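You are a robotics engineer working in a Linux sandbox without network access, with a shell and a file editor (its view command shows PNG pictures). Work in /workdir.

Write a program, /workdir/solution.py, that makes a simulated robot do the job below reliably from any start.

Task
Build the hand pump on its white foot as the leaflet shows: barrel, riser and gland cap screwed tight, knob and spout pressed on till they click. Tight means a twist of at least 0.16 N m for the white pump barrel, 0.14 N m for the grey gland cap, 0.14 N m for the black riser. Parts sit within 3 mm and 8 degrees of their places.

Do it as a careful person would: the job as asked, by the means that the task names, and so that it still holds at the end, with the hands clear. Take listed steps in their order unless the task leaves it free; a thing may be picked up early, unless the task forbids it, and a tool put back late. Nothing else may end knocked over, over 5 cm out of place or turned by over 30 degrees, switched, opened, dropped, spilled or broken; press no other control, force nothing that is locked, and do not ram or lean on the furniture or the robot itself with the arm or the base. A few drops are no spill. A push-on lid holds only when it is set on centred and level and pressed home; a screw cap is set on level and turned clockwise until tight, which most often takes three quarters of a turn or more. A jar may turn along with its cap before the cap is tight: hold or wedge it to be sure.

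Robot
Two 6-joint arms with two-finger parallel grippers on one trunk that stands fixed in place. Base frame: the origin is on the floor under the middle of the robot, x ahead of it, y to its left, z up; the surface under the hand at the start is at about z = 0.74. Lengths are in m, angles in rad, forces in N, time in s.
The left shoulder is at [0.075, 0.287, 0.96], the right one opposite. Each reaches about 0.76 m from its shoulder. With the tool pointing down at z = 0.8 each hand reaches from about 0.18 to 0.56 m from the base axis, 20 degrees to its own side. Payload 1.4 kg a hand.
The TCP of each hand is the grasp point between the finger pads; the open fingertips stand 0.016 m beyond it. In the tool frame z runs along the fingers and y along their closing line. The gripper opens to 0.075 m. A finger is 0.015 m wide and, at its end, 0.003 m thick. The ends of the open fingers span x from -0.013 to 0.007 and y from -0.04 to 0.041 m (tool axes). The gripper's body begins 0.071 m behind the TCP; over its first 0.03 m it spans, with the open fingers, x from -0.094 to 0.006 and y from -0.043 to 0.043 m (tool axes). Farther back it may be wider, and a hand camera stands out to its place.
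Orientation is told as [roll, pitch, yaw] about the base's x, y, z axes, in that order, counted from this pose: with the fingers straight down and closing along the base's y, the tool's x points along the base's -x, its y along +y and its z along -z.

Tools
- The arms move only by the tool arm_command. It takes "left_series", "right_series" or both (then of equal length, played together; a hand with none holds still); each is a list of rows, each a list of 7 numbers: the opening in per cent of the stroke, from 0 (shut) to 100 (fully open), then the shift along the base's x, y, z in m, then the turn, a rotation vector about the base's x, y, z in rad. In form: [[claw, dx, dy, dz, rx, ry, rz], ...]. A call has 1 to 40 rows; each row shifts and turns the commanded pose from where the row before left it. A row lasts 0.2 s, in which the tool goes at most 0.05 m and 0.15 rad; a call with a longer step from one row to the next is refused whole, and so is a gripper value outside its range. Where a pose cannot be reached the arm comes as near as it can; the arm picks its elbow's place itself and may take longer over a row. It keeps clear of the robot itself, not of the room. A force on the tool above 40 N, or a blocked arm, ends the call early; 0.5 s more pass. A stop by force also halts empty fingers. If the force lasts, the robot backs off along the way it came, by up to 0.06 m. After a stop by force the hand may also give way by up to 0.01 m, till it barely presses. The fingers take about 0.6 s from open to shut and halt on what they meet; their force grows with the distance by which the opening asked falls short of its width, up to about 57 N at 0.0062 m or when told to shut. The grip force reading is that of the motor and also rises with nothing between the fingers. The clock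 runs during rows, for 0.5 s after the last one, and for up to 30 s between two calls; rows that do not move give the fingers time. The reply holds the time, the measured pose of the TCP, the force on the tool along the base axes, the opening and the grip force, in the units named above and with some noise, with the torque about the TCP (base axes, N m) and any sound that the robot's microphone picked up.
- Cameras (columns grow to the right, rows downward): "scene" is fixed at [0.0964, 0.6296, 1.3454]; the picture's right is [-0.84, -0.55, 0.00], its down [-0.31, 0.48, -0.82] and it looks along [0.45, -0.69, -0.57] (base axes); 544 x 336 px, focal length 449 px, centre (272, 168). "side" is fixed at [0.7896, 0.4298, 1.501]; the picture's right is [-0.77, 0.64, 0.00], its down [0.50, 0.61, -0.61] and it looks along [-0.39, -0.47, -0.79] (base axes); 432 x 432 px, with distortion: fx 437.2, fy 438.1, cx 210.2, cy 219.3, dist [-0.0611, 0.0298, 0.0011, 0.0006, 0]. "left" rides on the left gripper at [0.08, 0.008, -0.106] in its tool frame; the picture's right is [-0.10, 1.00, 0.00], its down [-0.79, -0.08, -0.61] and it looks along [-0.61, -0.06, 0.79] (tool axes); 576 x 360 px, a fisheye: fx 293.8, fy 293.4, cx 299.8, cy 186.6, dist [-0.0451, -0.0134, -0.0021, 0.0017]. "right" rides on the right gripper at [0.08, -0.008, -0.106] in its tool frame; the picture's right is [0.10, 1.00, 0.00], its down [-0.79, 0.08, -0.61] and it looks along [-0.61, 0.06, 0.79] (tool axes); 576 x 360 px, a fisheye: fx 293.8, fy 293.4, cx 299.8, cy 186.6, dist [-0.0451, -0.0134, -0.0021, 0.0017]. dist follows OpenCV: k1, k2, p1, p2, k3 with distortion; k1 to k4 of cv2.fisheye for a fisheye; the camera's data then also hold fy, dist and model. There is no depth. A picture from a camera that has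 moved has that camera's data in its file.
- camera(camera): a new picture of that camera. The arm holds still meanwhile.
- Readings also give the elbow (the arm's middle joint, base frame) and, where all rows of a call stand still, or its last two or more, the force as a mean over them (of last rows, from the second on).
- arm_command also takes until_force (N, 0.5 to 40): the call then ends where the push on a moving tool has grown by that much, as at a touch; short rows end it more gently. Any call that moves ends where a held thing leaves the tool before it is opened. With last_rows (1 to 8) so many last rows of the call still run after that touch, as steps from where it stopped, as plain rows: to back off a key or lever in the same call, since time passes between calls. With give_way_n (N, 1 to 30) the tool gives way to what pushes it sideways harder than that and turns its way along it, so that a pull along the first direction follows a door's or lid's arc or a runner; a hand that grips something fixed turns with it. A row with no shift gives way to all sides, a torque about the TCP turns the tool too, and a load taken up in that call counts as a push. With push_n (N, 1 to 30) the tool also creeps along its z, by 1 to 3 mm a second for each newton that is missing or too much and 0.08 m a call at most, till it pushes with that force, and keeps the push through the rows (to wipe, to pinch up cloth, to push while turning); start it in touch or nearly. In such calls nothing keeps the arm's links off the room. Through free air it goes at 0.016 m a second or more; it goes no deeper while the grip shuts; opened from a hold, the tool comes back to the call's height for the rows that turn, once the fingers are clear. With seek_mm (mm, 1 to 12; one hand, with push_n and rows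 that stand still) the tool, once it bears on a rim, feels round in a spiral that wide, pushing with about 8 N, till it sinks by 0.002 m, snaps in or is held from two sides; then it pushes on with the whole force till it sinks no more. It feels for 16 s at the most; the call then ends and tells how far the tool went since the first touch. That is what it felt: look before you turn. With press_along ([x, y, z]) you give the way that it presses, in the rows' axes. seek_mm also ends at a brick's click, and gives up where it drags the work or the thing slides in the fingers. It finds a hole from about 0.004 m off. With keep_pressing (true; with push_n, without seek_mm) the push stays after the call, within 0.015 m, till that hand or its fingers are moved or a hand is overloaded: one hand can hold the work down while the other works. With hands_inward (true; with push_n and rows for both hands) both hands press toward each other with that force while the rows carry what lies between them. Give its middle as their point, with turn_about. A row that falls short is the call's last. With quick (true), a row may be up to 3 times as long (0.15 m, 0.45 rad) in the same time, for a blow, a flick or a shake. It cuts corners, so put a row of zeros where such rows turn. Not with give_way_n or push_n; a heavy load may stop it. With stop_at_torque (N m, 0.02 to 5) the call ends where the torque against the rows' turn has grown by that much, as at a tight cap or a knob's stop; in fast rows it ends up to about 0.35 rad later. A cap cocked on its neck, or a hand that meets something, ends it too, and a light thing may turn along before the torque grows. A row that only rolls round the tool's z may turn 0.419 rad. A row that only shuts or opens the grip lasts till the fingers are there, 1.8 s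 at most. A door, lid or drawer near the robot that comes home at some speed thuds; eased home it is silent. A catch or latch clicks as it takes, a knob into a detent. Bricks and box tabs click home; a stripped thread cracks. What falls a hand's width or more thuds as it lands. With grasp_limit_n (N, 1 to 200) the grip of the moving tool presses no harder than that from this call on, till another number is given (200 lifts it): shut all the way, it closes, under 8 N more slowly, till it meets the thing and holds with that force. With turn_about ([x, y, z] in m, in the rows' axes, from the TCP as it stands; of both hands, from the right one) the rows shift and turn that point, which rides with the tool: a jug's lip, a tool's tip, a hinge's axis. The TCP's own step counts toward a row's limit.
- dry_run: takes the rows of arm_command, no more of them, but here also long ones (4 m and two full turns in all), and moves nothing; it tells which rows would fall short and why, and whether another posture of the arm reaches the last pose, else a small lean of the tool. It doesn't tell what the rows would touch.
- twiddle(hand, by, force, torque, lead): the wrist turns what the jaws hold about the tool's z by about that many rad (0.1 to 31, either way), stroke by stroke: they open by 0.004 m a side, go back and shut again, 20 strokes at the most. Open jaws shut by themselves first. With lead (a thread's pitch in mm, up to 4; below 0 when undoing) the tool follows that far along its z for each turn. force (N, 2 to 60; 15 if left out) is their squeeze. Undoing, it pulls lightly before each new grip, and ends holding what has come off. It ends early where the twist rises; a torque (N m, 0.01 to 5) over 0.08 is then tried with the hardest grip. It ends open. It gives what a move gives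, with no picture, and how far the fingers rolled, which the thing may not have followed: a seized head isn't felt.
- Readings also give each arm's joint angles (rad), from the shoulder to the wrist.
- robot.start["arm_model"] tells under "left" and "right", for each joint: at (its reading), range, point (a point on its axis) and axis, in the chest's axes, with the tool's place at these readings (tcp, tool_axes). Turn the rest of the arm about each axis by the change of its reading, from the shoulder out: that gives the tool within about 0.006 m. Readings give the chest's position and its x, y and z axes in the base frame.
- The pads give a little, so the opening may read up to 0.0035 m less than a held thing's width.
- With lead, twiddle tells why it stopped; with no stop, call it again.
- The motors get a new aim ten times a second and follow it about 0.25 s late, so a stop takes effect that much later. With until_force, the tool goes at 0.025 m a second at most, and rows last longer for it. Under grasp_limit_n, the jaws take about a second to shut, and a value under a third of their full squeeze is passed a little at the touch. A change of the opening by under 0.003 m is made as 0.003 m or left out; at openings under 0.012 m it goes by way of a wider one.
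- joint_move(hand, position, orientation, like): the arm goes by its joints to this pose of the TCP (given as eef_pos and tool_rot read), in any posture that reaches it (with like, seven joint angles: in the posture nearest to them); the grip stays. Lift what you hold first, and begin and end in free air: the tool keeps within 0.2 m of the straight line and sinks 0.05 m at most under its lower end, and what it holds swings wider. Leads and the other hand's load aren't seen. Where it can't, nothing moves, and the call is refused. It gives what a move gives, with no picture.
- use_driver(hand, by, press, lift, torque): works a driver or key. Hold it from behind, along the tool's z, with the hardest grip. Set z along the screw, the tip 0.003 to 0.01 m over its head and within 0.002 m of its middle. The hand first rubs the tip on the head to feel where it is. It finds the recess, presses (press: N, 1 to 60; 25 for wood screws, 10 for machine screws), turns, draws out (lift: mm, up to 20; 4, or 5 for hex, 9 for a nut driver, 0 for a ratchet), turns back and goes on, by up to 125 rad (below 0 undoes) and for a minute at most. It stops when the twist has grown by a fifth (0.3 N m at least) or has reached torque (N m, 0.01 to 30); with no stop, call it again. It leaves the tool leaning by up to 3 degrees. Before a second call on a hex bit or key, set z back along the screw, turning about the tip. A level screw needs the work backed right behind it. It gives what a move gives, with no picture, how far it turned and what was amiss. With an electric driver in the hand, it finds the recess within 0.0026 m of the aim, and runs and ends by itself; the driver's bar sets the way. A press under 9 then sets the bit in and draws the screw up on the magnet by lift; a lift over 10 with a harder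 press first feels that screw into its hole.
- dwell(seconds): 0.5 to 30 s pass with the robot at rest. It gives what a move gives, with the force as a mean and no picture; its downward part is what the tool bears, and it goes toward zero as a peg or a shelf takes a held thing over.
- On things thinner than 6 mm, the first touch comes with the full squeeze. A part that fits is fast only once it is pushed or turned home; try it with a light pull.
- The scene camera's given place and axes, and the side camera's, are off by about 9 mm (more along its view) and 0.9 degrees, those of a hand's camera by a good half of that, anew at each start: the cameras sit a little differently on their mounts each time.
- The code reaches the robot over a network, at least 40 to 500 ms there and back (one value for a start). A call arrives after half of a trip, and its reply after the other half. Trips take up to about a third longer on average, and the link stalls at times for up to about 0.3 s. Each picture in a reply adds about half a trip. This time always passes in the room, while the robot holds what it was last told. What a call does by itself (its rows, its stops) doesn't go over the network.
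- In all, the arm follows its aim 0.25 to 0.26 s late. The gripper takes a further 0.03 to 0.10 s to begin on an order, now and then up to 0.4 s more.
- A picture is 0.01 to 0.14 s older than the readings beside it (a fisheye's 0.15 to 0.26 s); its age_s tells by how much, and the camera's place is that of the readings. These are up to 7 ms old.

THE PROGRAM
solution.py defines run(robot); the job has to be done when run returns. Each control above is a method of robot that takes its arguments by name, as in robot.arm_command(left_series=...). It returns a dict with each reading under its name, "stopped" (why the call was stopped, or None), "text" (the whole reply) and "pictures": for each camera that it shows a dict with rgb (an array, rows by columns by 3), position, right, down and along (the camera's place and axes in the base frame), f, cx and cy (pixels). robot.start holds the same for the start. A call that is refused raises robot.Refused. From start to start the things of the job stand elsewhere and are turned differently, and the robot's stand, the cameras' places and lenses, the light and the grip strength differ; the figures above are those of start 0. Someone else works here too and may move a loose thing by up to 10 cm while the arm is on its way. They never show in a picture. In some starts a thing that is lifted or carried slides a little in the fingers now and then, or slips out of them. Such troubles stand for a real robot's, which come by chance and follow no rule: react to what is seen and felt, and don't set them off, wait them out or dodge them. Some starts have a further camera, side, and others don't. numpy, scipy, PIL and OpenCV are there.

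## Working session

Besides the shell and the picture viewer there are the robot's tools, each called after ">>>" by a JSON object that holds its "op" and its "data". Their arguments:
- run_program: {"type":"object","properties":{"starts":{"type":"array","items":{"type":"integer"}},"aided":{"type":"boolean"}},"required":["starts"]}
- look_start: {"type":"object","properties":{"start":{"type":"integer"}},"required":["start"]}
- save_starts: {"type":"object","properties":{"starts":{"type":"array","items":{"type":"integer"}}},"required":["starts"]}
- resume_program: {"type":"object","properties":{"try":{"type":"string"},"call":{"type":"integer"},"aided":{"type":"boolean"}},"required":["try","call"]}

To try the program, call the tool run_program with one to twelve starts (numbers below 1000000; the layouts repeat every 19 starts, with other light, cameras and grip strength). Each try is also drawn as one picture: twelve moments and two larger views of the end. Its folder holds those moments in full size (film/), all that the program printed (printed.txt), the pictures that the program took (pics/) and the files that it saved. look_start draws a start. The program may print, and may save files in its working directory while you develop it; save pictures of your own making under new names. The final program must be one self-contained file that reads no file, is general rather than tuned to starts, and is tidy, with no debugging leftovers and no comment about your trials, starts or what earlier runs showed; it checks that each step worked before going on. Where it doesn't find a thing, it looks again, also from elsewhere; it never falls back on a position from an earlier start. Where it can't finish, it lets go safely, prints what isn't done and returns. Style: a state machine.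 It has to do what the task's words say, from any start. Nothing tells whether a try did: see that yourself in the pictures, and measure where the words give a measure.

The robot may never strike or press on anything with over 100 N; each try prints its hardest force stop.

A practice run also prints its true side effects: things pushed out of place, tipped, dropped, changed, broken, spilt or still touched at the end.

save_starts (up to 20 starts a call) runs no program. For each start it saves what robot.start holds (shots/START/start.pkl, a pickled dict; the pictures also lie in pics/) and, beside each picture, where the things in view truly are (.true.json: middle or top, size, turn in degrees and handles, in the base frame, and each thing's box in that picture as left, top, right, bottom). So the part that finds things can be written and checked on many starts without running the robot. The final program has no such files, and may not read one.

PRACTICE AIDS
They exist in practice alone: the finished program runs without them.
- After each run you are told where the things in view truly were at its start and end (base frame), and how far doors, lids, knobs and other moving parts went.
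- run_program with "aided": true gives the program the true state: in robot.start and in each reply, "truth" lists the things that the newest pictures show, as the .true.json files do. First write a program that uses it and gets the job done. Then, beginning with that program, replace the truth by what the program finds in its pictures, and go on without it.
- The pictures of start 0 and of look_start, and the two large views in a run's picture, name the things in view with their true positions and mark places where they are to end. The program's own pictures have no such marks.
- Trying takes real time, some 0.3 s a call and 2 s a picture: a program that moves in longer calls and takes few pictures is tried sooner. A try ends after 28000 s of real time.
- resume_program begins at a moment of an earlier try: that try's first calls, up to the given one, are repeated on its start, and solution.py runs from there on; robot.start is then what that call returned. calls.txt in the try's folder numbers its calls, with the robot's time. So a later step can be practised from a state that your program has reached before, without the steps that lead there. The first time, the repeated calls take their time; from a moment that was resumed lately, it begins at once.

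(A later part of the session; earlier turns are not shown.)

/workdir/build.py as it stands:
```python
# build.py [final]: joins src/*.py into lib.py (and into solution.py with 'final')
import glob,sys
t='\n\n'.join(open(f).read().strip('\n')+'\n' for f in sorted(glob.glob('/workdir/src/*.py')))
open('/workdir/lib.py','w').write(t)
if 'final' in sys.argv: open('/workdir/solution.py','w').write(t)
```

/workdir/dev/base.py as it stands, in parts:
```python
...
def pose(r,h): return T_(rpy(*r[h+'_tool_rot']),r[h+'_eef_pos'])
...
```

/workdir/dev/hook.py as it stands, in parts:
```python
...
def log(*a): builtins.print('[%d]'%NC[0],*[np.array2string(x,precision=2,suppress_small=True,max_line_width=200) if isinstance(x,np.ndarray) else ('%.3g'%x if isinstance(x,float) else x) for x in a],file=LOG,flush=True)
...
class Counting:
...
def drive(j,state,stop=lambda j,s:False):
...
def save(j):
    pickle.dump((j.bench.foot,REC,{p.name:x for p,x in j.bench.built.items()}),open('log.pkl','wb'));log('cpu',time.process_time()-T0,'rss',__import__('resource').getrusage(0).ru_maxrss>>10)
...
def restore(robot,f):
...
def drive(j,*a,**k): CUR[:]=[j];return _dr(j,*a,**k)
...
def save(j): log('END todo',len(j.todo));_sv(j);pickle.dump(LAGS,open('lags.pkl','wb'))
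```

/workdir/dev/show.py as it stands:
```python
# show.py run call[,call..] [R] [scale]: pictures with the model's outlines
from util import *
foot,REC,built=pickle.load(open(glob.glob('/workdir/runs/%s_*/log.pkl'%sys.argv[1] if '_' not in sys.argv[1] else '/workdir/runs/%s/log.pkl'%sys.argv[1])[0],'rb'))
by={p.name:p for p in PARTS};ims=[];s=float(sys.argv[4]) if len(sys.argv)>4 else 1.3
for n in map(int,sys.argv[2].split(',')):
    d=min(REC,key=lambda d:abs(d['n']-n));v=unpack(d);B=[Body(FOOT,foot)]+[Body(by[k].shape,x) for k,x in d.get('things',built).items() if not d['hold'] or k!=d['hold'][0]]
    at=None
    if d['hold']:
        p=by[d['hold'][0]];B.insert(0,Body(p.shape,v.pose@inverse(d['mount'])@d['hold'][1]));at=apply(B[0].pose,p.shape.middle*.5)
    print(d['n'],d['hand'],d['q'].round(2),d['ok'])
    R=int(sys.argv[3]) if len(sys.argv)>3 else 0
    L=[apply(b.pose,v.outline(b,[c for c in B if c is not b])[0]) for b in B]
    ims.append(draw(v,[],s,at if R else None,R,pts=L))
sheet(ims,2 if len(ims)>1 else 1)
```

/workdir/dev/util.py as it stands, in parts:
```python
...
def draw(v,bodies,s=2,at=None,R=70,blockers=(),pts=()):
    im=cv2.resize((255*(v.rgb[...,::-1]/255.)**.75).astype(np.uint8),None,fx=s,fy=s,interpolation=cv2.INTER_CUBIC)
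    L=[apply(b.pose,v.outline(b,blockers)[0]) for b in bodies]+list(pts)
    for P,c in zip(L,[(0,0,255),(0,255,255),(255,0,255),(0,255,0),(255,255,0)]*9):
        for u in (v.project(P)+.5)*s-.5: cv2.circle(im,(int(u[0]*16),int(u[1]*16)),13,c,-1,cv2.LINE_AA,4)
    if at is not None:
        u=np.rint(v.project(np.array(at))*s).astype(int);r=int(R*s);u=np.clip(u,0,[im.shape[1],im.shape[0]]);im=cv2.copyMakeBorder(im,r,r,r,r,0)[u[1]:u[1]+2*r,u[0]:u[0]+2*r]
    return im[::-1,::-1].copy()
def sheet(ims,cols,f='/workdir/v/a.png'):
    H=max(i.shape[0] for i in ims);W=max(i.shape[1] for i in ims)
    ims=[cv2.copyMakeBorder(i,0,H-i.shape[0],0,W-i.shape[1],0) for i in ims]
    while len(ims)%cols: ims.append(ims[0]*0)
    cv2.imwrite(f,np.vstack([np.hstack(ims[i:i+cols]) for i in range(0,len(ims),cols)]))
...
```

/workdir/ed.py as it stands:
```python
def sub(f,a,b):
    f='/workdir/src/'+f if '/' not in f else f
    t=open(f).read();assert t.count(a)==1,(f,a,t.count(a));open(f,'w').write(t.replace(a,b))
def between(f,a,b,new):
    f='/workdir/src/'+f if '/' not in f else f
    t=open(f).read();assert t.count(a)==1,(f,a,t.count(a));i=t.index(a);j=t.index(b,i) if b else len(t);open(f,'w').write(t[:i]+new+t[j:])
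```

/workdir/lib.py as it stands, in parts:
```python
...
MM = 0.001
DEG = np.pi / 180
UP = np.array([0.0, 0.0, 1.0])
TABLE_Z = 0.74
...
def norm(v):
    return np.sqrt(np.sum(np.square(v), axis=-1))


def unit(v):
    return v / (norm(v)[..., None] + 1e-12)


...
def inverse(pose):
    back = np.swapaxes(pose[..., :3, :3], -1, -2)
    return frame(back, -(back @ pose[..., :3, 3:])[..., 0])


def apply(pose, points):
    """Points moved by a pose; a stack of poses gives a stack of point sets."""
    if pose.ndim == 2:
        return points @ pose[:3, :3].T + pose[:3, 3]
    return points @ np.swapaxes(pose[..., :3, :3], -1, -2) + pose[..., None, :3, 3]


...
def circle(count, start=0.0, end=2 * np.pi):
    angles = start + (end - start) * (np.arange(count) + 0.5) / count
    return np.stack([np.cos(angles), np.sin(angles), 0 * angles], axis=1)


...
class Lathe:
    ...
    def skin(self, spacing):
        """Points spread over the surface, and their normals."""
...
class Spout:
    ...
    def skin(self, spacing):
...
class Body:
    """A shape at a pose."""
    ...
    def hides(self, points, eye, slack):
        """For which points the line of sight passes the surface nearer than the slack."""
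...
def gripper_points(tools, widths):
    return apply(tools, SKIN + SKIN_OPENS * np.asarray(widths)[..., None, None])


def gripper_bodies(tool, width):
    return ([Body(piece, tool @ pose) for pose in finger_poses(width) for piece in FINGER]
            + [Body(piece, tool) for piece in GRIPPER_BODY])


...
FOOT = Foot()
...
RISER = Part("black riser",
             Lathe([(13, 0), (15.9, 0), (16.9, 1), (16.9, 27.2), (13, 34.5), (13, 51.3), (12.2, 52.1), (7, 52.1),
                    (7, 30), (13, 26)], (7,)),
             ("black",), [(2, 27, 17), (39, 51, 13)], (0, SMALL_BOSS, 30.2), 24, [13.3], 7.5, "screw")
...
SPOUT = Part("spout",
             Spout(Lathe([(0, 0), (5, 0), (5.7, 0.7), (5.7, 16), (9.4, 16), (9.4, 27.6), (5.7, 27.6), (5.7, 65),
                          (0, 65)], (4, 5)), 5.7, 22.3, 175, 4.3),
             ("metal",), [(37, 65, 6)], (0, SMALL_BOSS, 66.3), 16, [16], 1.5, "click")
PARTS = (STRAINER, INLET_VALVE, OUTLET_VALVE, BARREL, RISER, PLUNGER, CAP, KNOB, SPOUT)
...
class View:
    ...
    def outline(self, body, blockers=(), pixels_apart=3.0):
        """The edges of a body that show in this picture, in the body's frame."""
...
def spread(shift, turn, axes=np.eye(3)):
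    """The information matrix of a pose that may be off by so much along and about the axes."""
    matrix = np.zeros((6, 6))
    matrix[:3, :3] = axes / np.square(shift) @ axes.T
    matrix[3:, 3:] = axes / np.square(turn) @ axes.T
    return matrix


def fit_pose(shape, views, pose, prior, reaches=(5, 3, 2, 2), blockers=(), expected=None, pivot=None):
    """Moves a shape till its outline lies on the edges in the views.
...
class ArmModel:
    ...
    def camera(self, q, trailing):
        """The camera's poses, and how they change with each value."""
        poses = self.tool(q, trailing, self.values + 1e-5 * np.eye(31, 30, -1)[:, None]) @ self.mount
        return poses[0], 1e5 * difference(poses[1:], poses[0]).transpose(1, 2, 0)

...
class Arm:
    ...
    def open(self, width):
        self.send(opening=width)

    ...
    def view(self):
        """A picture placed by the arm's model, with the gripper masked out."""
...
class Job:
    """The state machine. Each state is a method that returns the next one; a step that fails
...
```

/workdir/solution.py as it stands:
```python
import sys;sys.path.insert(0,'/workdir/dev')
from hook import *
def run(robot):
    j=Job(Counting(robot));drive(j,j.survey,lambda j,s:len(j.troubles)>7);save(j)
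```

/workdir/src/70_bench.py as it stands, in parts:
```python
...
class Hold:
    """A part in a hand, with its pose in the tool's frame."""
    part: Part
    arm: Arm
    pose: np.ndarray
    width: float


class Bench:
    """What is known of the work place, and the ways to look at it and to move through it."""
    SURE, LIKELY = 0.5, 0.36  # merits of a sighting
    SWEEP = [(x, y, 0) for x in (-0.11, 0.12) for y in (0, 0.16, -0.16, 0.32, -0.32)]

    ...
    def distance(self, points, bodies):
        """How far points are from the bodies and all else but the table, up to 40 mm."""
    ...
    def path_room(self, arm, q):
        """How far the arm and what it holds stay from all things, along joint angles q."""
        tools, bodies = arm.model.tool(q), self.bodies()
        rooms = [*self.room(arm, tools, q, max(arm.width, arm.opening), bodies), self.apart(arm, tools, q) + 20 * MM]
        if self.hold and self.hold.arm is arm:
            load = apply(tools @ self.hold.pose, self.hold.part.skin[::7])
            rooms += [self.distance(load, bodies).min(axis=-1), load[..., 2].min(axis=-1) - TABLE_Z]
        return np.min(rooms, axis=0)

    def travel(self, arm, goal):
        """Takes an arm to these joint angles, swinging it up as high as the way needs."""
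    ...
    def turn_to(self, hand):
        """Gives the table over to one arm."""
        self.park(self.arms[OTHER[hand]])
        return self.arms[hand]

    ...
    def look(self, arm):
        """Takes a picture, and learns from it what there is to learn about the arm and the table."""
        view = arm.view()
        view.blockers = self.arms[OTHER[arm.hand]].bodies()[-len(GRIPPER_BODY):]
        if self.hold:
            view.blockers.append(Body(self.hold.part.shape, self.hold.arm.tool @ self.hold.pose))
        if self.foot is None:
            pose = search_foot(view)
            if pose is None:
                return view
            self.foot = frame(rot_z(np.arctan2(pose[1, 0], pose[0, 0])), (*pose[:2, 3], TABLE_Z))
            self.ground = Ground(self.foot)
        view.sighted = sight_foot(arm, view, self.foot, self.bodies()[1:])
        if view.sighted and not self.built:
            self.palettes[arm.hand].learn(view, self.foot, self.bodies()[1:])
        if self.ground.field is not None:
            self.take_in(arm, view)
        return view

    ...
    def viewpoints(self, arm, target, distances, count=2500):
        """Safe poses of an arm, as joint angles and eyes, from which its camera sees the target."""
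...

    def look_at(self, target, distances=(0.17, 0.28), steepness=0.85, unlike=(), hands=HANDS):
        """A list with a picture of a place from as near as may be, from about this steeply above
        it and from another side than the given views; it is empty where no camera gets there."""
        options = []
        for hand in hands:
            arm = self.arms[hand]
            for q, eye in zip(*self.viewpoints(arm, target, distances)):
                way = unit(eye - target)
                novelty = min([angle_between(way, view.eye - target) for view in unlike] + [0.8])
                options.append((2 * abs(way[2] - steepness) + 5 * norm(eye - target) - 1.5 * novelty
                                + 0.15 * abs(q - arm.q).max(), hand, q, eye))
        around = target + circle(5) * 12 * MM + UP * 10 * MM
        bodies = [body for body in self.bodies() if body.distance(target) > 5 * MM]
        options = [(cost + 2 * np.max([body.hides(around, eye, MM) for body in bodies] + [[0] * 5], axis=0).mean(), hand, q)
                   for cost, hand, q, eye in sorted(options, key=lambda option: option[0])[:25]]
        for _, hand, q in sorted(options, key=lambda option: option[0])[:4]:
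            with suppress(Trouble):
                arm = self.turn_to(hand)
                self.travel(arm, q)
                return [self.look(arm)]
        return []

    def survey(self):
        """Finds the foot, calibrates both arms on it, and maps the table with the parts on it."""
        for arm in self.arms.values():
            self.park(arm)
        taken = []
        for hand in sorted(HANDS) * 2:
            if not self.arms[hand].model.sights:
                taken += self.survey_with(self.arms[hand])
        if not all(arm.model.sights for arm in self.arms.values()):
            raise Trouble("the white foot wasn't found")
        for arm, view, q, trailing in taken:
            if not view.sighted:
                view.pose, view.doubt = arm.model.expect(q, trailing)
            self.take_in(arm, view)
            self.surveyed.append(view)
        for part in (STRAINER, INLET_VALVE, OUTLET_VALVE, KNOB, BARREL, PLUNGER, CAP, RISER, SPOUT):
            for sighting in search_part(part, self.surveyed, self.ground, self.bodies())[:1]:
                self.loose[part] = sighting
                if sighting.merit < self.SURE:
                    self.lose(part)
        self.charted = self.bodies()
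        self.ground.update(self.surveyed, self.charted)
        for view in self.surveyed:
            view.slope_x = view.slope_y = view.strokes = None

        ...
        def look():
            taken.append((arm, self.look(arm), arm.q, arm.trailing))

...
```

View /workdir/v/a.png

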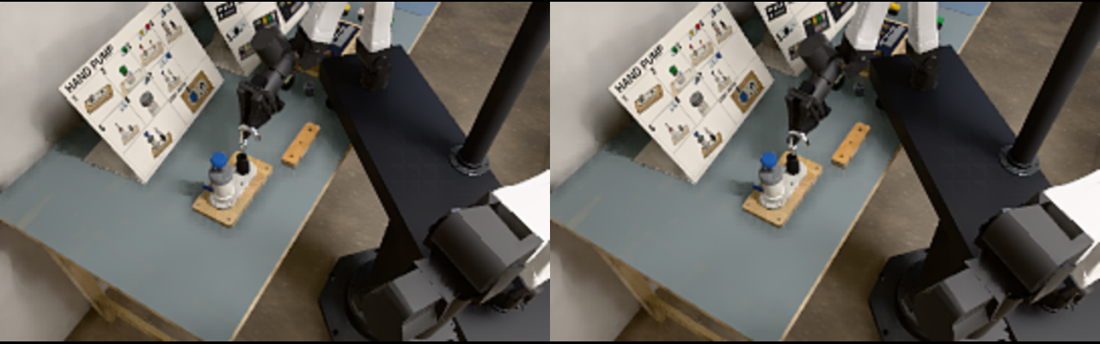

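```bash
cd /workdir && cat src/30_vision.py src/60_finding.py; sed -n 1,85p src/50_foot.py | grep -n -A28 "def sight_foot"; cat dev/res.py
```

```text
# ---------------------------------------------------------------------------- pictures

def sample(image, pixels, method=cv2.INTER_LINEAR):
    return cv2.remap(image, pixels[..., 0].astype(np.float32), pixels[..., 1].astype(np.float32),
                     method, borderMode=cv2.BORDER_REPLICATE)


class View:
    """A picture with its lens, the pose of its camera, and its colour gradients. Blockers are
    bodies that were in the way only at that moment."""

    def __init__(self, picture):
        self.rgb = np.asarray(picture["rgb"], np.uint8)
        self.focal = np.array([picture["f"], picture.get("fy", picture["f"])])
        self.centre = np.array([picture["cx"], picture["cy"]])
        self.fisheye = picture.get("model") == "fisheye"
        self.lens = list(picture.get("dist", [0] * 5))
        u, _, v = np.linalg.svd(np.array([picture[k] for k in ("right", "down", "along")]).T)
        self.pose = frame(u @ v, picture["position"])
        image = self.rgb.astype(np.float32)
        image *= 110 / max(np.percentile(image[:150].mean(axis=2), 60), 30)
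        grey = image.mean(axis=2, keepdims=True)
        image = cv2.GaussianBlur(grey + 1.5 * (image - grey), (0, 0), 0.6)
        self.slope_x = cv2.Sobel(image, -1, 1, 0, scale=1 / 8)
        self.slope_y = cv2.Sobel(image, -1, 0, 1, scale=1 / 8)
        rows, cols = np.indices(image.shape[:2])
        self.usable = np.pad(np.ones(np.subtract(rows.shape, 6), bool), 3)
        if self.fisheye:
            self.usable &= np.hypot(cols - self.centre[0], rows - self.centre[1]) < 0.97 * self.focal[0]
        self.doubt = np.diag(np.repeat([MM, 0.25 * DEG], 3) ** 2)
        self.blockers, self.classes, self.sighted = [], {}, False
        self.strokes = None

    @property
    def eye(self):
        return self.pose[:3, 3]

    def doubt_at(self, point):
        """The covariance that the doubt about the camera's pose gives to a thing at this point."""
        lever = np.eye(6)
        lever[:3, 3:] = np.cross(point - self.eye, np.eye(3))
        return lever @ self.doubt @ lever.T

    def project(self, points):
        local = (points - self.eye) @ self.pose[:3, :3]
        off_axis = np.hypot(local[..., 0], local[..., 1]) + 1e-12
        k = self.lens
        if self.fisheye:
            angle = np.minimum(np.arctan2(off_axis, local[..., 2]), 1.4)
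            a2 = angle * angle
            radius = angle * (1 + a2 * (k[0] + a2 * (k[1] + a2 * (k[2] + a2 * k[3]))))
        else:
            radius = np.minimum(off_axis / np.maximum(local[..., 2], 1e-6), 1.2)
            radius = radius * (1 + radius ** 2 * (k[0] + radius ** 2 * k[1]))
        return local[..., :2] * (radius / off_axis)[..., None] * self.focal + self.centre

    def index(self, pixels):
        """The row and column at which to look up these pixels."""
        height, width = self.usable.shape
        return (np.clip(pixels[..., 1] + 0.5, 0, height - 1).astype(int),
                np.clip(pixels[..., 0] + 0.5, 0, width - 1).astype(int))

    def shows(self, points, blockers=()):
        """Which points lie in the picture with none of the blockers in front."""
        shown = self.usable[self.index(self.project(points))]
        for body in [*blockers, *self.blockers]:
            if shown.any():
                shown[shown] = ~body.hides(points[shown], self.eye, 0.5 * MM)
        return shown

    def silhouette(self, bodies, grow):
        """The pixels that the bodies cover, and those up to so many pixels away."""
        mask = np.zeros(self.usable.shape, np.uint8)
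        for body in bodies:
            for lump in body.shape.lumps:
                placed = apply(body.pose, lump)
                placed = placed[unit(placed - self.eye) @ self.pose[:3, 2] > 0.2]
                if len(placed):
                    cv2.fillConvexPoly(mask, cv2.convexHull(np.rint(self.project(placed)).astype(np.int32)), 1)
        return cv2.dilate(mask, np.ones((2 * grow + 1,) * 2, np.uint8)) > 0

    def outline(self, body, blockers=(), pixels_apart=3.0):
        """The edges of a body that show in this picture, in the body's frame."""
        eye = apply(inverse(body.pose), self.eye)
        points, tangents = body.shape.edges(eye, pixels_apart * norm(eye - body.shape.middle) / self.focal[0])
        placed = apply(body.pose, points)
        shown = self.shows(placed, blockers)
        shown[shown] = ~body.hides(placed[shown], self.eye, -0.3 * MM)
        return points[shown], tangents[shown]

    def normals(self, points, tangents):
        pixels = self.project(points)
        along = unit(1e4 * (self.project(points + 1e-4 * tangents) - pixels))
        return pixels, along[..., ::-1] * [1, -1]

    def find_edges(self, pixels, normals, reach):
        """Along each normal: the offsets at which the picture has an edge, and how clear each is."""
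        offsets = np.arange(-reach - 0.5, reach + 0.6, 0.5)
        grid = pixels[:, None] + offsets[:, None] * normals[:, None]
        gx, gy = (sample(slope, grid, cv2.INTER_CUBIC) for slope in (self.slope_x, self.slope_y))
        nx, ny = normals[:, None, None, 0], normals[:, None, None, 1]
        across, along = norm(gx * nx + gy * ny), norm(gx * ny - gy * nx)
        a, b, c = across[:, :-2], across[:, 1:-1], across[:, 2:]
        peak = (b > a) & (b >= c)
        offsets = offsets[1:-1] + 0.25 * peak * (a - c) / np.minimum(a - 2 * b + c, -1e-6)
        clear = (peak * np.maximum(b - 1.5 * along[:, 1:-1], 0)) ** 2
        return offsets, clear / (clear + 36) * (0.3 + 0.7 * b / (across.max(axis=1, keepdims=True) + 1e-6))

    def edge_strength(self, pixels, normals):
        """A quick, blurred measure of whether the picture has such edges, for wide searches."""
        if self.strokes is None:
            layers = []
            for nx, ny, _ in circle(8, 0, np.pi):
                clear = np.maximum(norm(self.slope_x * nx + self.slope_y * ny)
                                   - 1.5 * norm(self.slope_x * ny - self.slope_y * nx), 0)
                layers.append(cv2.GaussianBlur((clear / (clear + 8)).astype(np.float32), (0, 0), 1.3))
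            self.strokes = np.array(layers, np.float16) * self.usable
        layer = np.floor(np.arctan2(normals[..., 1], normals[..., 0]) / np.pi * 8).astype(int) % 8
        return self.strokes[(layer, *self.index(pixels))].astype(np.float32)


@dataclass
class Fit:
    """A fitted pose. Support is the share of the outline that the pictures bear out, count the
    length of that outline in samples, and information the weight that they give to each nudge."""
    pose: np.ndarray
    support: float = 0.0
    count: int = 0
    information: np.ndarray = None


def spread(shift, turn, axes=np.eye(3)):
    """The information matrix of a pose that may be off by so much along and about the axes."""
    matrix = np.zeros((6, 6))
    matrix[:3, :3] = axes / np.square(shift) @ axes.T
    matrix[3:, 3:] = axes / np.square(turn) @ axes.T
    return matrix


def fit_pose(shape, views, pose, prior, reaches=(5, 3, 2, 2), blockers=(), expected=None, pivot=None):
    """Moves a shape till its outline lies on the edges in the views.

    The prior tells how firmly it is held to the expected pose, for turns about the pivot; the
    reaches tell how many pixels to search in each round."""
    expected = pose if expected is None else expected
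    lever = frame(place=shape.middle if pivot is None else apply(inverse(expected), pivot))
    result = Fit(pose)
    for reach in reaches:
        found = []
        for view in views:
            points, tangents = view.outline(Body(shape, pose), blockers)
            if len(points):
                pixels, normals = view.normals(apply(pose, points), tangents @ pose[:3, :3].T)
                found.append((view, points, pixels, normals, *view.find_edges(pixels, normals, reach)))
        if sum(len(item[1]) for item in found) < 8:
            return Fit(pose)
        for _ in range(3):
            rows, misses, weights = [], [], []
            for view, points, pixels, normals, offsets, clarity in found:
                placed = apply(pose, points)
                seen = view.project(placed + 1e-5 * np.eye(4, 3)[:, None])
                slope = 1e5 * np.sum((seen[:3] - seen[3]) * normals, axis=2).T
                miss = offsets - np.sum((seen[3] - pixels) * normals, axis=1)[:, None]
                belief = clarity * np.exp(-0.5 * (2.5 * miss / reach) ** 2)
                total = belief.sum(axis=1)
                rows.append(np.hstack([slope, np.cross(placed - (pose @ lever)[:3, 3], slope)]))
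                misses.append(np.sum(belief * miss, axis=1) / (total + 1e-9))
                weights.append(total / (total + 0.15))
            rows, misses, weights = (np.concatenate(x) for x in (rows, misses, weights))
            weighted = rows.T * weights / (reach / 2) ** 2
            step = np.linalg.solve(weighted @ rows + prior,
                                   weighted @ misses - prior @ difference(pose @ lever, expected @ lever))
            pose = nudged(pose @ lever, step) @ inverse(lever)
        result = Fit(pose, weights.mean(), len(weights), weighted @ rows)
    return result


def outline_scores(shape, views, pose, others, blockers=()):
    """How well the outline at the pose would match the views if moved to each of the other poses."""
    total, count = np.zeros(len(others)), 0
    for view in views:
        points, tangents = view.outline(Body(shape, pose), blockers, pixels_apart=4.0)
        if len(points):
            _, normals = view.normals(apply(pose, points), tangents @ pose[:3, :3].T)
            total += view.edge_strength(view.project(apply(others, points)), normals).sum(axis=1)
            count += len(points)
    return total / max(count, 1)
# ---------------------------------------------------------------------------- finding the parts

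@dataclass
class Sighting:
    """Where a part is, how firmly that is known, and how well the pictures bore it out."""
    pose: np.ndarray
    information: np.ndarray
    merit: float = 0.0
    count: int = 0


def resting(shift, turn):
    """The information about a thing that rests on the table, but may be shifted and turned on it."""
    return spread([shift, shift, 0.3 * MM], [0.4 * DEG, 0.4 * DEG, turn])


def colour_share(part, view, pose, blockers):
    """How much of the part's face has its colours in this view."""
    points, normals = apply(pose, part.skin), part.skin_normals @ pose[:3, :3].T
    points = points[np.sum(normals * unit(view.eye - points), axis=1) > 0.4]
    points = points[::len(points) // 60 + 1]
    spots = view.index(view.project(points[view.shows(points, blockers)]))
    return np.max([view.classes[name][spots] for name in part.colours], axis=0).mean() / 255 if len(spots[0]) else 0.0


def measure(part, views, pose, information, blockers, reaches=(4, 3, 2, 2)):
    """Fits a part in each view by itself, since each camera is a little off, and merges the fits."""
    lever = frame(place=part.shape.middle)
    total, pull, merits, counts = information.copy(), np.zeros(6), [0.0], [0]
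    for view in views:
        doubt = view.doubt_at(apply(pose, part.shape.middle))
        prior = np.linalg.inv(np.linalg.inv(information) + doubt)
        fit = fit_pose(part.shape, [view], pose, prior, reaches, blockers)
        if fit.count >= 12:
            merits.append(fit.support * min(1.0, 0.15 + 1.2 * colour_share(part, view, fit.pose, blockers)))
            counts.append(fit.count)
            if fit.support > 0.4:
                softened = np.linalg.inv(2 * np.eye(6) + fit.information @ doubt)
                total += softened @ fit.information
                pull += softened @ (fit.information + prior) @ difference(fit.pose @ lever, pose @ lever)
    pose = nudged(pose @ lever, np.linalg.solve(total, pull)) @ inverse(lever)
    return Sighting(pose, total, np.dot(merits, counts) / max(sum(counts), 1), sum(counts))


def best_views(views, pose, part, blockers, most):
    """The views that show the most of a part at this pose."""
    points = apply(pose, part.skin[::len(part.skin) // 20])
    worth = np.array([view.shows(points, blockers).mean() ** 2 / norm(points.mean(axis=0) - view.eye) for view in views])
    return [views[i] for i in np.argsort(-worth)[:most] if worth[i] > max(0.35 * worth.max(), 0.3)]


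def colour_matches(part, rest, views, hidden, cells, cluttered):
    """Places where a level cut through the resting part meets its colours, with their scores."""
    step = Ground.CELL
    reach = int((part.shape.bound + 20 * MM) / step)
    window = cells[:2 * reach + 1, :2 * reach + 1] - cells[reach, reach]

    def cut(yaw, z):
        inside = (Body(part.shape, frame(rot_z(yaw)) @ rest).distance(window + UP * z) < MM).astype(np.uint8)
        if part.round and inside.any():
            cv2.fillConvexPoly(inside, cv2.convexHull(np.argwhere(inside.T)), 1)
        return inside > 0

    heights = TABLE_Z + np.arange(5, 45, 2) * MM
    height = np.average(heights, weights=np.array([cut(0, z).mean() for z in heights]) ** 10)
    share, seen = np.zeros(cells.shape[:2], np.float32), np.zeros(cells.shape[:2], np.float32)
    for view, mask in zip(views, hidden):
        points = cells * [1, 1, 0] + UP * height
        spots = view.index(view.project(points))
        weight = (view.usable & ~mask)[spots] * ramp(norm(points - view.eye), 0.6, 0.3)
        share += weight * view.classes[part.colours[0]][spots] / 255
        seen += weight
    share /= seen + 0.1
    on_end = part.round and abs(rest[2, 2]) > 0.99
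    yaws = np.arange(0, 360, 360 if on_end else 12) * DEG
    scores = []
    for yaw in yaws:
        inside = cut(yaw, height)
        away = ndimage.distance_transform_edt(~inside) * step
        near, around = (away > 4 * MM) & (away < 11 * MM), (away > 10 * MM) & (away < 20 * MM)
        scores.append(cv2.filter2D(share, -1, inside / inside.sum() - 0.8 * near / near.sum())
                      - 0.6 * cv2.filter2D(cluttered, -1, around / around.sum()))
    best, turns = np.max(scores, axis=0), yaws[np.argmax(scores, axis=0)]
    peaks = np.argwhere((best == ndimage.maximum_filter(best, 9)) & (best > 0.1))
    return sorted(((best[i, j], frame(rot_z(turns[i, j]), cells[i, j] * [1, 1, 0]) @ rest) for i, j in peaks),
                  key=lambda match: -match[0])[:4]


def align(part, views, pose, bodies):
    """Slides and turns a resting part till its outline matches best, and measures it there."""
    good = best_views(views, pose, part, bodies, 5)
    if not good or min(body.distance(apply(pose, part.skin[::5])).min() for body in bodies) < -10 * MM:
        return Sighting(pose, None)
    middle = apply(pose, part.shape.middle)
    yaws = (0,) if part.round and abs(pose[2, 2]) > 0.99 else np.arange(-16, 17, 4) * DEG
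    shifts = np.mgrid[-9:10:1.5, -9:10:1.5, 0:1].reshape(3, -1).T * MM
    others = np.vstack([shifted(turned_about(pose, middle, rot_z(yaw)), shifts) for yaw in yaws])
    pose = others[outline_scores(part.shape, good, pose, others, bodies).argmax()]
    return measure(part, good, pose, resting(2 * MM, 3 * DEG), bodies)


def search_part(part, views, ground, bodies, near=None):
    """Sightings of a part that rests on the table, anywhere or near a point; the best come first."""
    window = np.s_[:, :]
    if near is not None:
        window = tuple(slice(max(spot - 55, 0), spot + 56) for spot in ground.index(near))
    cells = ground.cells[window]
    cluttered = ((ground.free > 0) & ~ground.on_table()[1])[window]
    for body in bodies:
        cluttered &= body.distance(cells + UP * 10 * MM) > 5 * MM
    hidden = [view.silhouette(bodies + view.blockers, 2) for view in views]
    matches = [match for rest in part.rests
               for match in colour_matches(part, rest, views, hidden, cells, cluttered.astype(np.float32))]
    poses = [pose for score, pose in matches if score > 0.5 * max(score for score, _ in matches)]
    poses += [turned_about(pose, apply(pose, part.shape.middle), rot_z(np.pi)) for pose in poses
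              if part.round and abs(pose[2, 2]) < 0.99]
    return sorted((align(part, views, pose, bodies) for pose in poses), key=lambda sighting: -sighting.merit)


def search_leaning(part, views, seat, bodies):
    """Sightings of a part that stands askew on or above its seat."""
    shifts = np.mgrid[-6:7:2, -6:7:2, 0:part.entry / MM + 4:2].reshape(3, -1).T * MM
    guesses = []
    for lean, count in ((8, 6), (16, 12), (25, 16)):
        for axis in circle(count):
            pose = turned_about(seat, seat[:3, 3] + 10 * MM * UP, Rotation.from_rotvec(lean * DEG * axis).as_matrix())
            others = shifted(pose, shifts)
            scores = outline_scores(part.shape, views, others[len(others) // 2], others, bodies)
            guesses.append((scores.max(), others[scores.argmax()]))
    return [measure(part, views, pose, spread(2 * MM, 6 * DEG), bodies, (5, 3, 2, 2))
            for _, pose in sorted(guesses, key=lambda guess: -guess[0])[:4]]
57:def sight_foot(arm, view, foot, blockers):
58-    """Teaches the arm's model from the foot in a picture, and places the picture by it.
59-    Returns whether the foot was seen well enough."""
60-    if view.shows(apply(foot, circle(12) * [0.04, 0.08, 0] + FOOT.middle)).sum() < 3 or norm(foot[:3, 3] - view.eye) > 0.55:
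61-        return False
62-    doubt = np.sqrt(np.trace(view.doubt_at(foot[:3, 3])[:3, :3])) / norm(foot[:3, 3] - view.eye) * view.focal[0]
63-    start = foot
64-    if not arm.model.sights:
65-        start = search_foot(view)
66-        if start is None:
67-            return False
68-    elif doubt > 3:
69-        turns = np.arange(-1, 1.01, 1 / min(doubt, 16)) * min(2.2 * doubt, 40) / view.focal[0]
70-        rolls = (0, -0.025, 0.025) if doubt > 8 else (0,)
71-        turns = rot(np.array([(a, b, c) for a in turns for b in turns for c in rolls]) @ view.pose[:3, :3].T)
72-        others = frame(turns, view.eye - turns @ view.eye) @ foot
73-        start = others[outline_scores(FOOT, [view], foot, others, blockers).argmax()]
74-    reaches = (7, 5, 3, 2, 2) if doubt > 3 else (4, 3, 2, 2)
75-    fit = fit_pose(FOOT, [view], start, np.linalg.inv(9 * view.doubt), reaches, blockers, foot, view.eye)
76-    if fit.support < 0.55 or fit.count < 50:
77-        return False
78-    seen = foot @ inverse(fit.pose) @ view.pose
79-    noise = 4 * np.linalg.inv(fit.information + spread(0.05, 10 * DEG))
80-    arm.model.learn(arm.q, arm.trailing, seen, noise)
81-    camera, covariance = arm.model.expect(arm.q, arm.trailing)
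82-    gain = covariance @ np.linalg.inv(covariance + noise)
83-    view.pose = nudged(camera, gain @ difference(seen, camera))
84-    view.doubt = gain @ noise + ArmModel.SCATTER
85-    return True
# res.py run ck [stop_todo]: writes a solution.py that resumes from a checkpoint
import sys,re
run,ck=sys.argv[1:3];left=sys.argv[3] if len(sys.argv)>3 else '0'
open('/workdir/solution.py','w').write('''import sys;sys.path.insert(0,'/workdir/dev')
from hook import *
def run(robot):
    j=restore(Counting(robot),'/workdir/runs/%s/%s.ck');drive(j,j.next_part,lambda j,s:len(j.troubles)>7 or 0<len(j.todo)<=%s);save(j)
'''%(run,ck,left))
print(run,re.search(r'\[(\d+)\] CK %s\n'%ck,open('/workdir/runs/%s/log.txt'%run).read()).group(1))
```

```bash
cd /workdir && cat > e.py <<'EOF'
from ed import *
sub('70_bench.py','''        if self.hold and self.hold.arm is arm:
            load = apply(tools @ self.hold.pose, self.hold.part.skin[::7])
            rooms += [self.distance(load, bodies).min(axis=-1), load[..., 2].min(axis=-1) - TABLE_Z]
''','''        if self.hold and self.hold.arm is arm:
            load = apply(tools @ self.hold.pose, self.hold.part.skin[::7])
            rooms += [self.distance(load, bodies).min(axis=-1), load[..., 2].min(axis=-1) - TABLE_Z]
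        elif self.hold:
            rooms.append(self.hold.body().distance(gripper_points(tools, arm.width)).min(axis=-1) - 15 * MM)
''')
sub('70_bench.py','''    width: float


class Bench''','''    width: float

    def body(self):
        return Body(self.part.shape, self.arm.tool @ self.pose)


class Bench''')
sub('70_bench.py','''            view.blockers.append(Body(self.hold.part.shape, self.hold.arm.tool @ self.hold.pose))''','''            view.blockers.append(self.hold.body())''')
between('70_bench.py','    def look_at(','    def survey(self)','''    def look_at(self, target, distances=(0.17, 0.28), steepness=0.85, unlike=()):
        """A list with a picture of a place from as near as may be, from about this steeply above
        it and across the given views; it is empty where no camera gets there. A hand that holds
        a part stays where it is."""
        holder, options = self.hold and self.hold.arm, []
        for arm in self.arms.values():
            for q, eye in zip(*self.viewpoints(arm, target, distances)) if arm is not holder else ():
                way = unit(eye - target)
                novelty = min([norm(np.cross(way, unit(view.eye - target))) for view in unlike] + [1])
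                options.append((2 * abs(way[2] - steepness) + 5 * norm(eye - target) - 1.5 * novelty
                                + 0.15 * abs(q - arm.q).max(), arm, q, eye))
        around = target + circle(5) * 12 * MM + UP * 10 * MM
        bodies = [body for body in self.bodies() if body.distance(target) > 5 * MM] + (holder.bodies() if holder else [])
        options = [(cost + 2 * np.max([body.hides(around, eye, MM) for body in bodies] + [[0] * 5], axis=0).mean(), arm, q)
                   for cost, arm, q, eye in sorted(options, key=lambda option: option[0])[:25]]
        for _, arm, q in sorted(options, key=lambda option: option[0])[:4]:
            with suppress(Trouble):
                self.travel(arm if holder else self.turn_to(arm.hand), q)
                return [self.look(arm)]
        return []

''')
EOF
python e.py && python build.py && cat > solution.py <<'EOF'
import sys;sys.path.insert(0,'/workdir/dev')
from hook import *
def run(robot):
    j=restore(Counting(robot),'/workdir/runs/035_start2/8.ck');b=j.bench
    class Done(Exception): pass
    oh=Job.hover
    def hv(s,pose):
        v=oh(s,pose)
        if v is None: return v
        h=b.hold;t=h.body().pose[:3,3];V=[v]
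        log('tool',h.arm.tool,'hold',h.pose,'eye',v.eye)
        for st in (0.4,0.5):
            V+=b.look_at(t,(0.17,0.32),st,V);log('eye',V[-1].eye,V[-1].sighted)
        r=robot.camera(camera='left');log([x for x in r.get('truth',[]) if 'spout' in str(x) or 'riser' in str(x)])
        pickle.dump((V,h.pose,h.arm.model.mount,h.arm.tool,h.arm.width),open('x.pkl','wb'))
        raise Done
    Job.hover=hv
    drive(j,j.next_part);save(j)
EOF
```

```text
(no output)
```

>>> {"op": "resume_program", "data": {"try": "035_start2", "call": 735, "aided": true}}

```text
start 2: the program ran to its end; ended at 1838 s after 20 calls; force stops 0; side effects: pump spout is still touched; picture: runs/036_start2/film.png
truly, at the start (base frame, m): green strainer middle [0.589, 0.021, 0.751], turned 178.0 degrees; red inlet valve middle [0.538, -0.233, 0.751], turned 53.0 degrees; yellow outlet valve middle [0.297, -0.117, 0.751], turned 31.0 degrees; pump plunger middle [0.687, -0.165, 0.782], turned 155.0 degrees; white pump barrel middle [0.384, -0.055, 0.764], turned -128.0 degrees; black riser middle [0.394, -0.253, 0.757], turned -149.0 degrees; grey gland cap middle [0.527, 0.049, 0.749], turned -46.0 degrees; blue pump knob middle [0.659, 0.086, 0.753], turned 115.0 degrees; swivel spout middle [0.427, -0.345, 0.748], turned 101.0 degrees; black dust cap middle [0.134, -0.368, 0.75], turned -135.0 degrees; round charger middle [0.187, -0.428, 0.757], turned -135.0 degrees; battery voltmeter middle [0.24, -0.481, 0.754], turned -135.0 degrees; leaflet middle [0.626, -0.448, 0.873], turned -129.0 degrees
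truly, at the end (base frame, m): green strainer middle [0.502, -0.121, 0.781], turned 160.0 degrees; red inlet valve middle [0.502, -0.12, 0.79], turned 81.0 degrees; yellow outlet valve middle [0.442, -0.18, 0.782], turned -8.0 degrees; pump plunger middle [0.502, -0.121, 0.853], turned 167.0 degrees; white pump barrel middle [0.502, -0.12, 0.813], turned 119.0 degrees; black riser middle [0.442, -0.18, 0.796], turned -90.0 degrees; grey gland cap middle [0.502, -0.12, 0.852], turned -63.0 degrees; blue pump knob middle [0.502, -0.121, 0.896], turned 82.0 degrees; swivel spout middle [0.421, -0.168, 0.891], turned -139.0 degrees; leaflet middle [0.626, -0.448, 0.873], turned -129.0 degrees; round charger middle [0.187, -0.428, 0.757], turned -135.0 degrees; black dust cap middle [0.134, -0.368, 0.75], turned -135.0 degrees; battery voltmeter middle [0.24, -0.481, 0.754], turned -135.0 degrees
```

```bash
cd /workdir && tail -n +10 runs/036_start2/log.txt | grep -v -E "Traceback|File|raise|\^|state" | cut -c1-400 | tail -22; python dev/show.py 036_start2 753,755 70 3
```

```text
[748] SET_IN spout  |r t68 z43 ->seat
[750]   hold 0.611 [-0.5  0.1  0.7  0.5 -0.5  0.6] foot True
[750] tool [[-0.29 -0.59  0.75  0.4 ]
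 [-0.22  0.81  0.55 -0.19]
 [-0.93 -0.01 -0.37  0.89]
 [ 0.    0.    0.    1.  ]] hold [[ 0.01  0.38 -0.92  0.04]
 [ 1.   -0.08 -0.02  0.  ]
 [-0.08 -0.92 -0.38  0.04]
 [ 0.    0.    0.    1.  ]] eye [ 0.3  -0.27  0.85]
[752] eye [0.33 0.04 0.98] True
[754] eye [0.44 0.06 0.97] True
[754] [{'name': 'black riser', 'centre': [0.442, -0.18, 0.796], 'size': [0.034, 0.034, 0.052], 'yaw': -90.0, 'tilt': 0, 'foot_top_z': [0.77, 0.822]}, {'name': 'swivel spout', 'centre': [0.421, -0.168, 0.891], 'size': [0.019, 0.061, 0.096], 'yaw': -139.0, 'tilt': 4, 'foot_top_z': [0.842, 0.941]}]
    view = self.hover(shifted(seat, (part.entry + 18 * MM) * UP))
<run_path>.run.<locals>.Done

[754] END todo 1
[754] cpu 8.66 rss 321
752 left [0.74 0.46 1.5  0.4  1.39 0.02] True
754 left [ 0.61  0.85  0.83  0.99  0.82 -0.75] True
```

View /workdir/v/a.png

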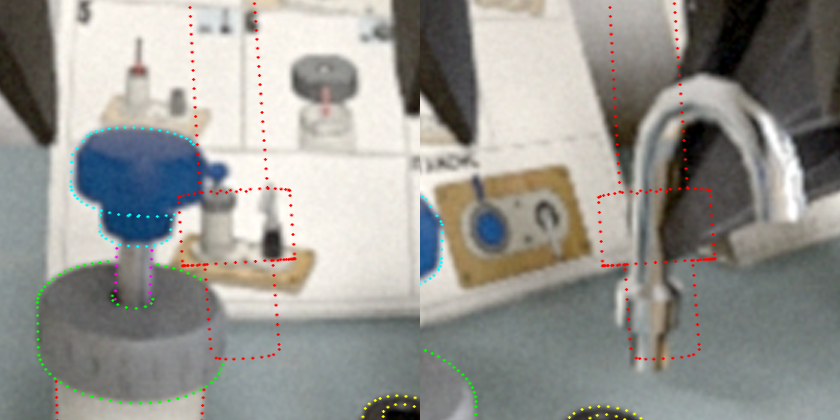

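```bash
cd /workdir && cat > dev/t.py <<'EOF'
from util import *
np.set_printoptions(precision=1,suppress=True)
V,hp,mount,tool,w=pickle.load(open('/workdir/runs/036_start2/x.pkl','rb'))
foot,REC,built=pickle.load(open('/workdir/runs/036_start2/log.pkl','rb'))
by={p.name:p for p in PARTS}
B=[Body(FOOT,foot)]+[Body(by[k].shape,x) for k,x in built.items()]
own=V[0].pose@inverse(mount)@hp
ris=apply(foot,RISER.seat)
def rep(n,p): print(n,'foot',(p[:3,3]-ris)*1e3,'lean',p[:2,2]/DEG,'mid',(apply(p,SPOUT.shape.middle)-ris)*1e3,'yaw',np.arctan2(p[1,0],p[0,0])/DEG)
rep('own',own);rep('arm',tool@hp);print('truth mid',np.array([421-442,-168+180,891-770]),'eye',(V[0].eye-ris)*1e3, np.sqrt(np.diag(V[0].doubt))*1e3)
G=gripper_bodies(tool,w)
for v in V[1:]: v.blockers=G
V[0].blockers=[]
ims=[]
for vs in ([V[0],V[2]],[V[2]],[V[0],V[1]]):
  for r in ((7,5,3,2,2),(12,9,7,5,3,2,2)):
    f=fit_pose(SPOUT.shape,vs,own,spread(4*MM,5*DEG),r,B);rep('fit %.2f %d'%(f.support,f.count),f.pose)
    if len(vs)==2 and vs[1] is V[2]: best=f.pose
v=V[2]
for p in (own,best):
    b=Body(SPOUT.shape,p)
    ims.append(draw(v,[],3,apply(own,SPOUT.shape.middle*.4),70,pts=[apply(p,v.outline(b,B)[0])]+[apply(c.pose,v.outline(c)[0]) for c in B[5:6]]))
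sheet(ims,2)
EOF
python dev/t.py
```

```text
own foot [-1.7  1.  74.2] lean [-0.1 -0.9] mid [ -7.6   7.  125.5] yaw 130.60750398855387
arm foot [-1.9  1.3 74.6] lean [-0.1 -1. ] mid [ -7.8   7.2 125.8] yaw 130.6768773540326
truth mid [-21  12 121] eye [-118.1  -90.1   83.2] [0.9 0.9 0.9 4.7 4.7 4.4]
fit 0.55 289 foot [-7.  -2.3 73.3] lean [3.1 0.6] mid [ -9.9   5.1 124.6] yaw 129.77041087449825
fit 0.60 288 foot [-9.6 -4.  73. ] lean [4.6 1.2] mid [-11.1   4.  124.2] yaw 128.75249559628404
fit 0.59 140 foot [-9.8 -2.  73.9] lean [5.  1.7] mid [-10.9   6.5 125.1] yaw 128.2309485586905
fit 0.60 140 foot [-9.8 -2.2 73.9] lean [5.  1.8] mid [-10.9   6.4 125.1] yaw 128.24034778073542
fit 0.50 285 foot [-3.   0.1 74. ] lean [ 0.6 -0.6] mid [ -8.5   6.1 125.3] yaw 132.56613425531103
fit 0.58 273 foot [-9.8 -4.3 73. ] lean [3.1 0.1] mid [-12.3   3.  124.3] yaw 126.2015341038061
```

View /workdir/v/a.png

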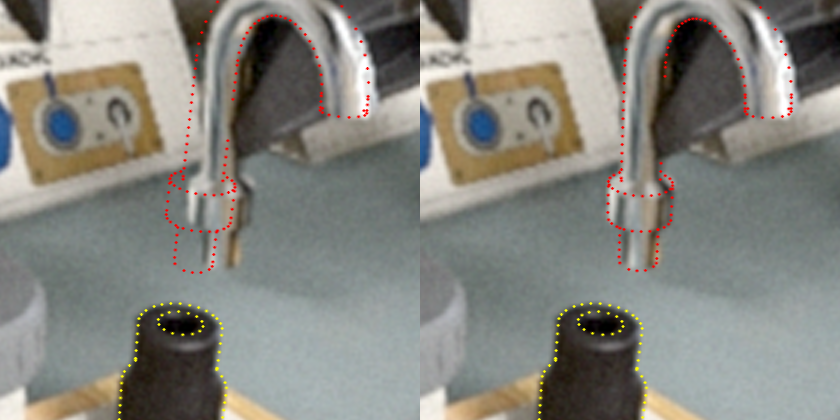

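```bash
cd /workdir && awk '/CK 8/{f=1} f' runs/035_start5/log.txt | grep -E -v '  in |settle|push' | cut -c1-130 | tail -42; echo ======; awk '/CK 4/{f=1} /CK 5/{f=0} f' runs/035_start7/log.txt | grep -E -v '  in |settle' | cut -c1-130
```

```text
[757] VERIFY spout 
[758]   built 0.67 133 [-0.9 -1.3 67.5] [0.4 2.1] yaw 91
[761]   built 0.66 279 [-0.9 -0.9 67.2] [0.5 1.9] yaw 90
[761] SWIVEL spout 
[765]   stroke right tilt 70 arc 90 w 12 op 35 z 118
[766]   grip 38 10.9 32.6
[772]    tw -6 -2 -5 -11 -6 -5
[775]   straight [ 7.6 -4.3 -3. ]
[775] VERIFY spout 
[776]   built 0.48 158 [ 1.   0.8 66.8] [-0.4  1.3] yaw 142
[778]   built 0.56 272 [ 0.3 -0.2 66.9] [-0.3  1.9] yaw 142
[778] NOTE it isn't home
[778] SWIVEL spout 
[785]   stroke left tilt 51 arc 38 w 11 op 25 z 152
[786]   grip 38 11.1 36
[789]    tw -5 -9 -9
[792] VERIFY spout 
[793]   built 0.62 143 [ 0.6 -0.3 68.5] [-1.3  2.3] yaw 155
[795]   built 0.65 295 [ 0.7 -0.1 68.5] [-1.6  2. ] yaw 155
[795] NOTE it isn't home
[795] SWIVEL spout 
[802]   straight [ 0.7 -0.5 -2.8]
[802]   stroke right tilt 32 arc 25 w 11 op 34 z 145
[803]   grip 38 10.9 36.8
[805]    tw -3 -6
[808]   straight [ 2.1 -4.2 -3.8]
[808] VERIFY spout 
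[809]   built 0.62 91 [ 0.7  0.3 66. ] [-2.2  0.4] yaw 178
[811]   built 0.64 227 [ 1.   0.3 66.3] [-2.4  0.6] yaw 179
[811] NOTE it isn't home
[811] PRESS spout 
[815]   straight [-1.6  2.7 -1.7]
[815]   stroke right tilt 30 arc -1 w 11 op 34 z 146
[816]   grip 200 10.9 55.1
[818]   SOUND heard: snap
[821]   straight [ 2.4 -3.2 -0.9]
[821] VERIFY spout 
[822]   built 0.58 100 [-0.2  2.1 65.1] [ 0.4 -1.4] yaw -177
[824]   built 0.59 249 [-0.4  1.5 65.6] [ 0.6 -0.9] yaw -177
[824] FINISH spout 
[825] END todo 0
[825] cpu 162 rss 638
======
[296] CK 4
[296] APPROACH riser  |r t-50 z38 ->seat
[305]   grip 38 32.8 34.3
[306]   straight [-5.9  1.9 -8. ]
[307]   hold 0.74 [ 2.8  0.3 -1.9 -0.9  4.3 -0.2] foot True
[307] SET_IN riser  |r t46 z34 ->seat
[310]   hold 0.748 [ 0.8 -0.1 -1.2 -0.6  0.4 -0.6] foot True
[310]   lowest 8
[316]   push 4 [ 0.8  1.4 42.3] [0.2 0.2] [-0.6 -0.1  1.5]
[321]   push 4 [ 0.6  0.7 37.3] [-0.3  0.8] [-0.3 -0.8  4.2]
[323]   push 4 [ 0.5  0.1 37. ] [-0.1  0.6] [-0.5  0.8  4.2]
[326] VERIFY riser 
[327]   built 0.70 136 [ 0.1 -0.  43.9] [ 0.6 -0.8] yaw 100
[329]   built 0.73 246 [-0.2  0.3 38. ] [0.5 0. ] yaw 104
[329] SCREW riser 
[334]   stroke right tilt 10 arc -105 w 26 op 49 z 87
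[341]    tw 4 4 4 0 2 3 4
[343]   STOP stopped in row 2 (right hand): the held thing left the tool; the commanded pose is now the measured one
[351]    tw 4 7 6 7 4 8 7
[362]    tw 3 7 7 10 5 6 7
[366]   STOP stopped in row 1 (right hand): the held thing left the tool; the commanded pose is now the measured one
[374]    tw 3 5 5 4 6 4 2
[385]    tw 7 4 11 6 6 2 5
[396]    tw 7 9 5 5 8 10 5
[400]   STOP stopped in row 2 (right hand): the held thing left the tool; the commanded pose is now the measured one
[408]    tw 12 8 6 6 5 5 5
[419]    tw 9 9 6 7 0 4 6
[430]    tw 5 4 8 8 9 2 3
[441]    tw 6 6 10 4 6 5 9
[452]    tw 5 4 3 9 8 5 6
[460]    tw 14 22 31 45
[466]   straight [-3.5  3.8 -0.9]
[466] VERIFY riser 
[467]   built 0.75 126 [-0.1 -0.2 30.9] [ 0.4 -0.3] yaw 180
[469]   built 0.77 257 [-0.3 -0.3 30.6] [ 0.4 -0.4] yaw 177
```

```bash
cd /workdir && awk '/CK 8/{f=1} f' runs/035_start1/log.txt | grep -E -v '  in |settle|push' | cut -c1-130 | tail -34 | head -26; python dev/show.py 035_start5 776,778,782,793 0 0.9
```

```text
[790]   opening [-0.93 -1.35]
[803] VERIFY spout 
[804]   built 0.70 126 [ 0.9 -1.5 65.6] [-1.6  1.9] yaw 109
[807]   built 0.66 233 [ 0.6 -1.4 67.3] [-0.4  2.2] yaw 111
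[807] SWIVEL spout 
[814]   straight [-1.9  0.2 -2.5]
[814]   stroke left tilt 42 arc 69 w 11 op 28 z 152
[815]   grip 38 11.3 33.2
[820]    tw -10 -8 -3 -5 -6
[823]   straight [ 1.  -2.7  0. ]
[823] VERIFY spout 
[824]   built 0.61 103 [ 0.6 -0.  65.8] [-1.1  1.8] yaw 159
[826]   built 0.63 251 [ 0.5  0.  66.8] [-1.4  1.4] yaw 159
[826] NOTE it isn't home
[826] SWIVEL spout 
[830]   stroke left tilt 32 arc 21 w 11 op 34 z 151
[831]   grip 38 11.2 35
[833]    tw -6 -8
[836] VERIFY spout 
[837]   built 0.67 97 [ 0.7  0.6 67.8] [-2.4 -0.3] yaw 177
[839]   built 0.62 241 [ 1.3  0.7 66.3] [-2.5 -0.1] yaw 177
[839] NOTE it isn't home
[839] PRESS spout 
[844]   stroke left tilt 40 arc -1 w 11 op 34 z 153
[845]   grip 200 11.1 57.1
[848]   STOP stopped in row 4 (left hand): the arm was blocked; the commanded pose is now the measured one
776 right [ 0.27  0.51  2.07 -0.45  0.65 -0.54] True
778 right [0.44 0.52 1.31 0.58 1.49 0.03] False
781 left [ 0.62  0.52  1.6   0.16  1.48 -0.03] False
793 left [0.77 0.64 1.37 0.44 2.12 0.55] True
```

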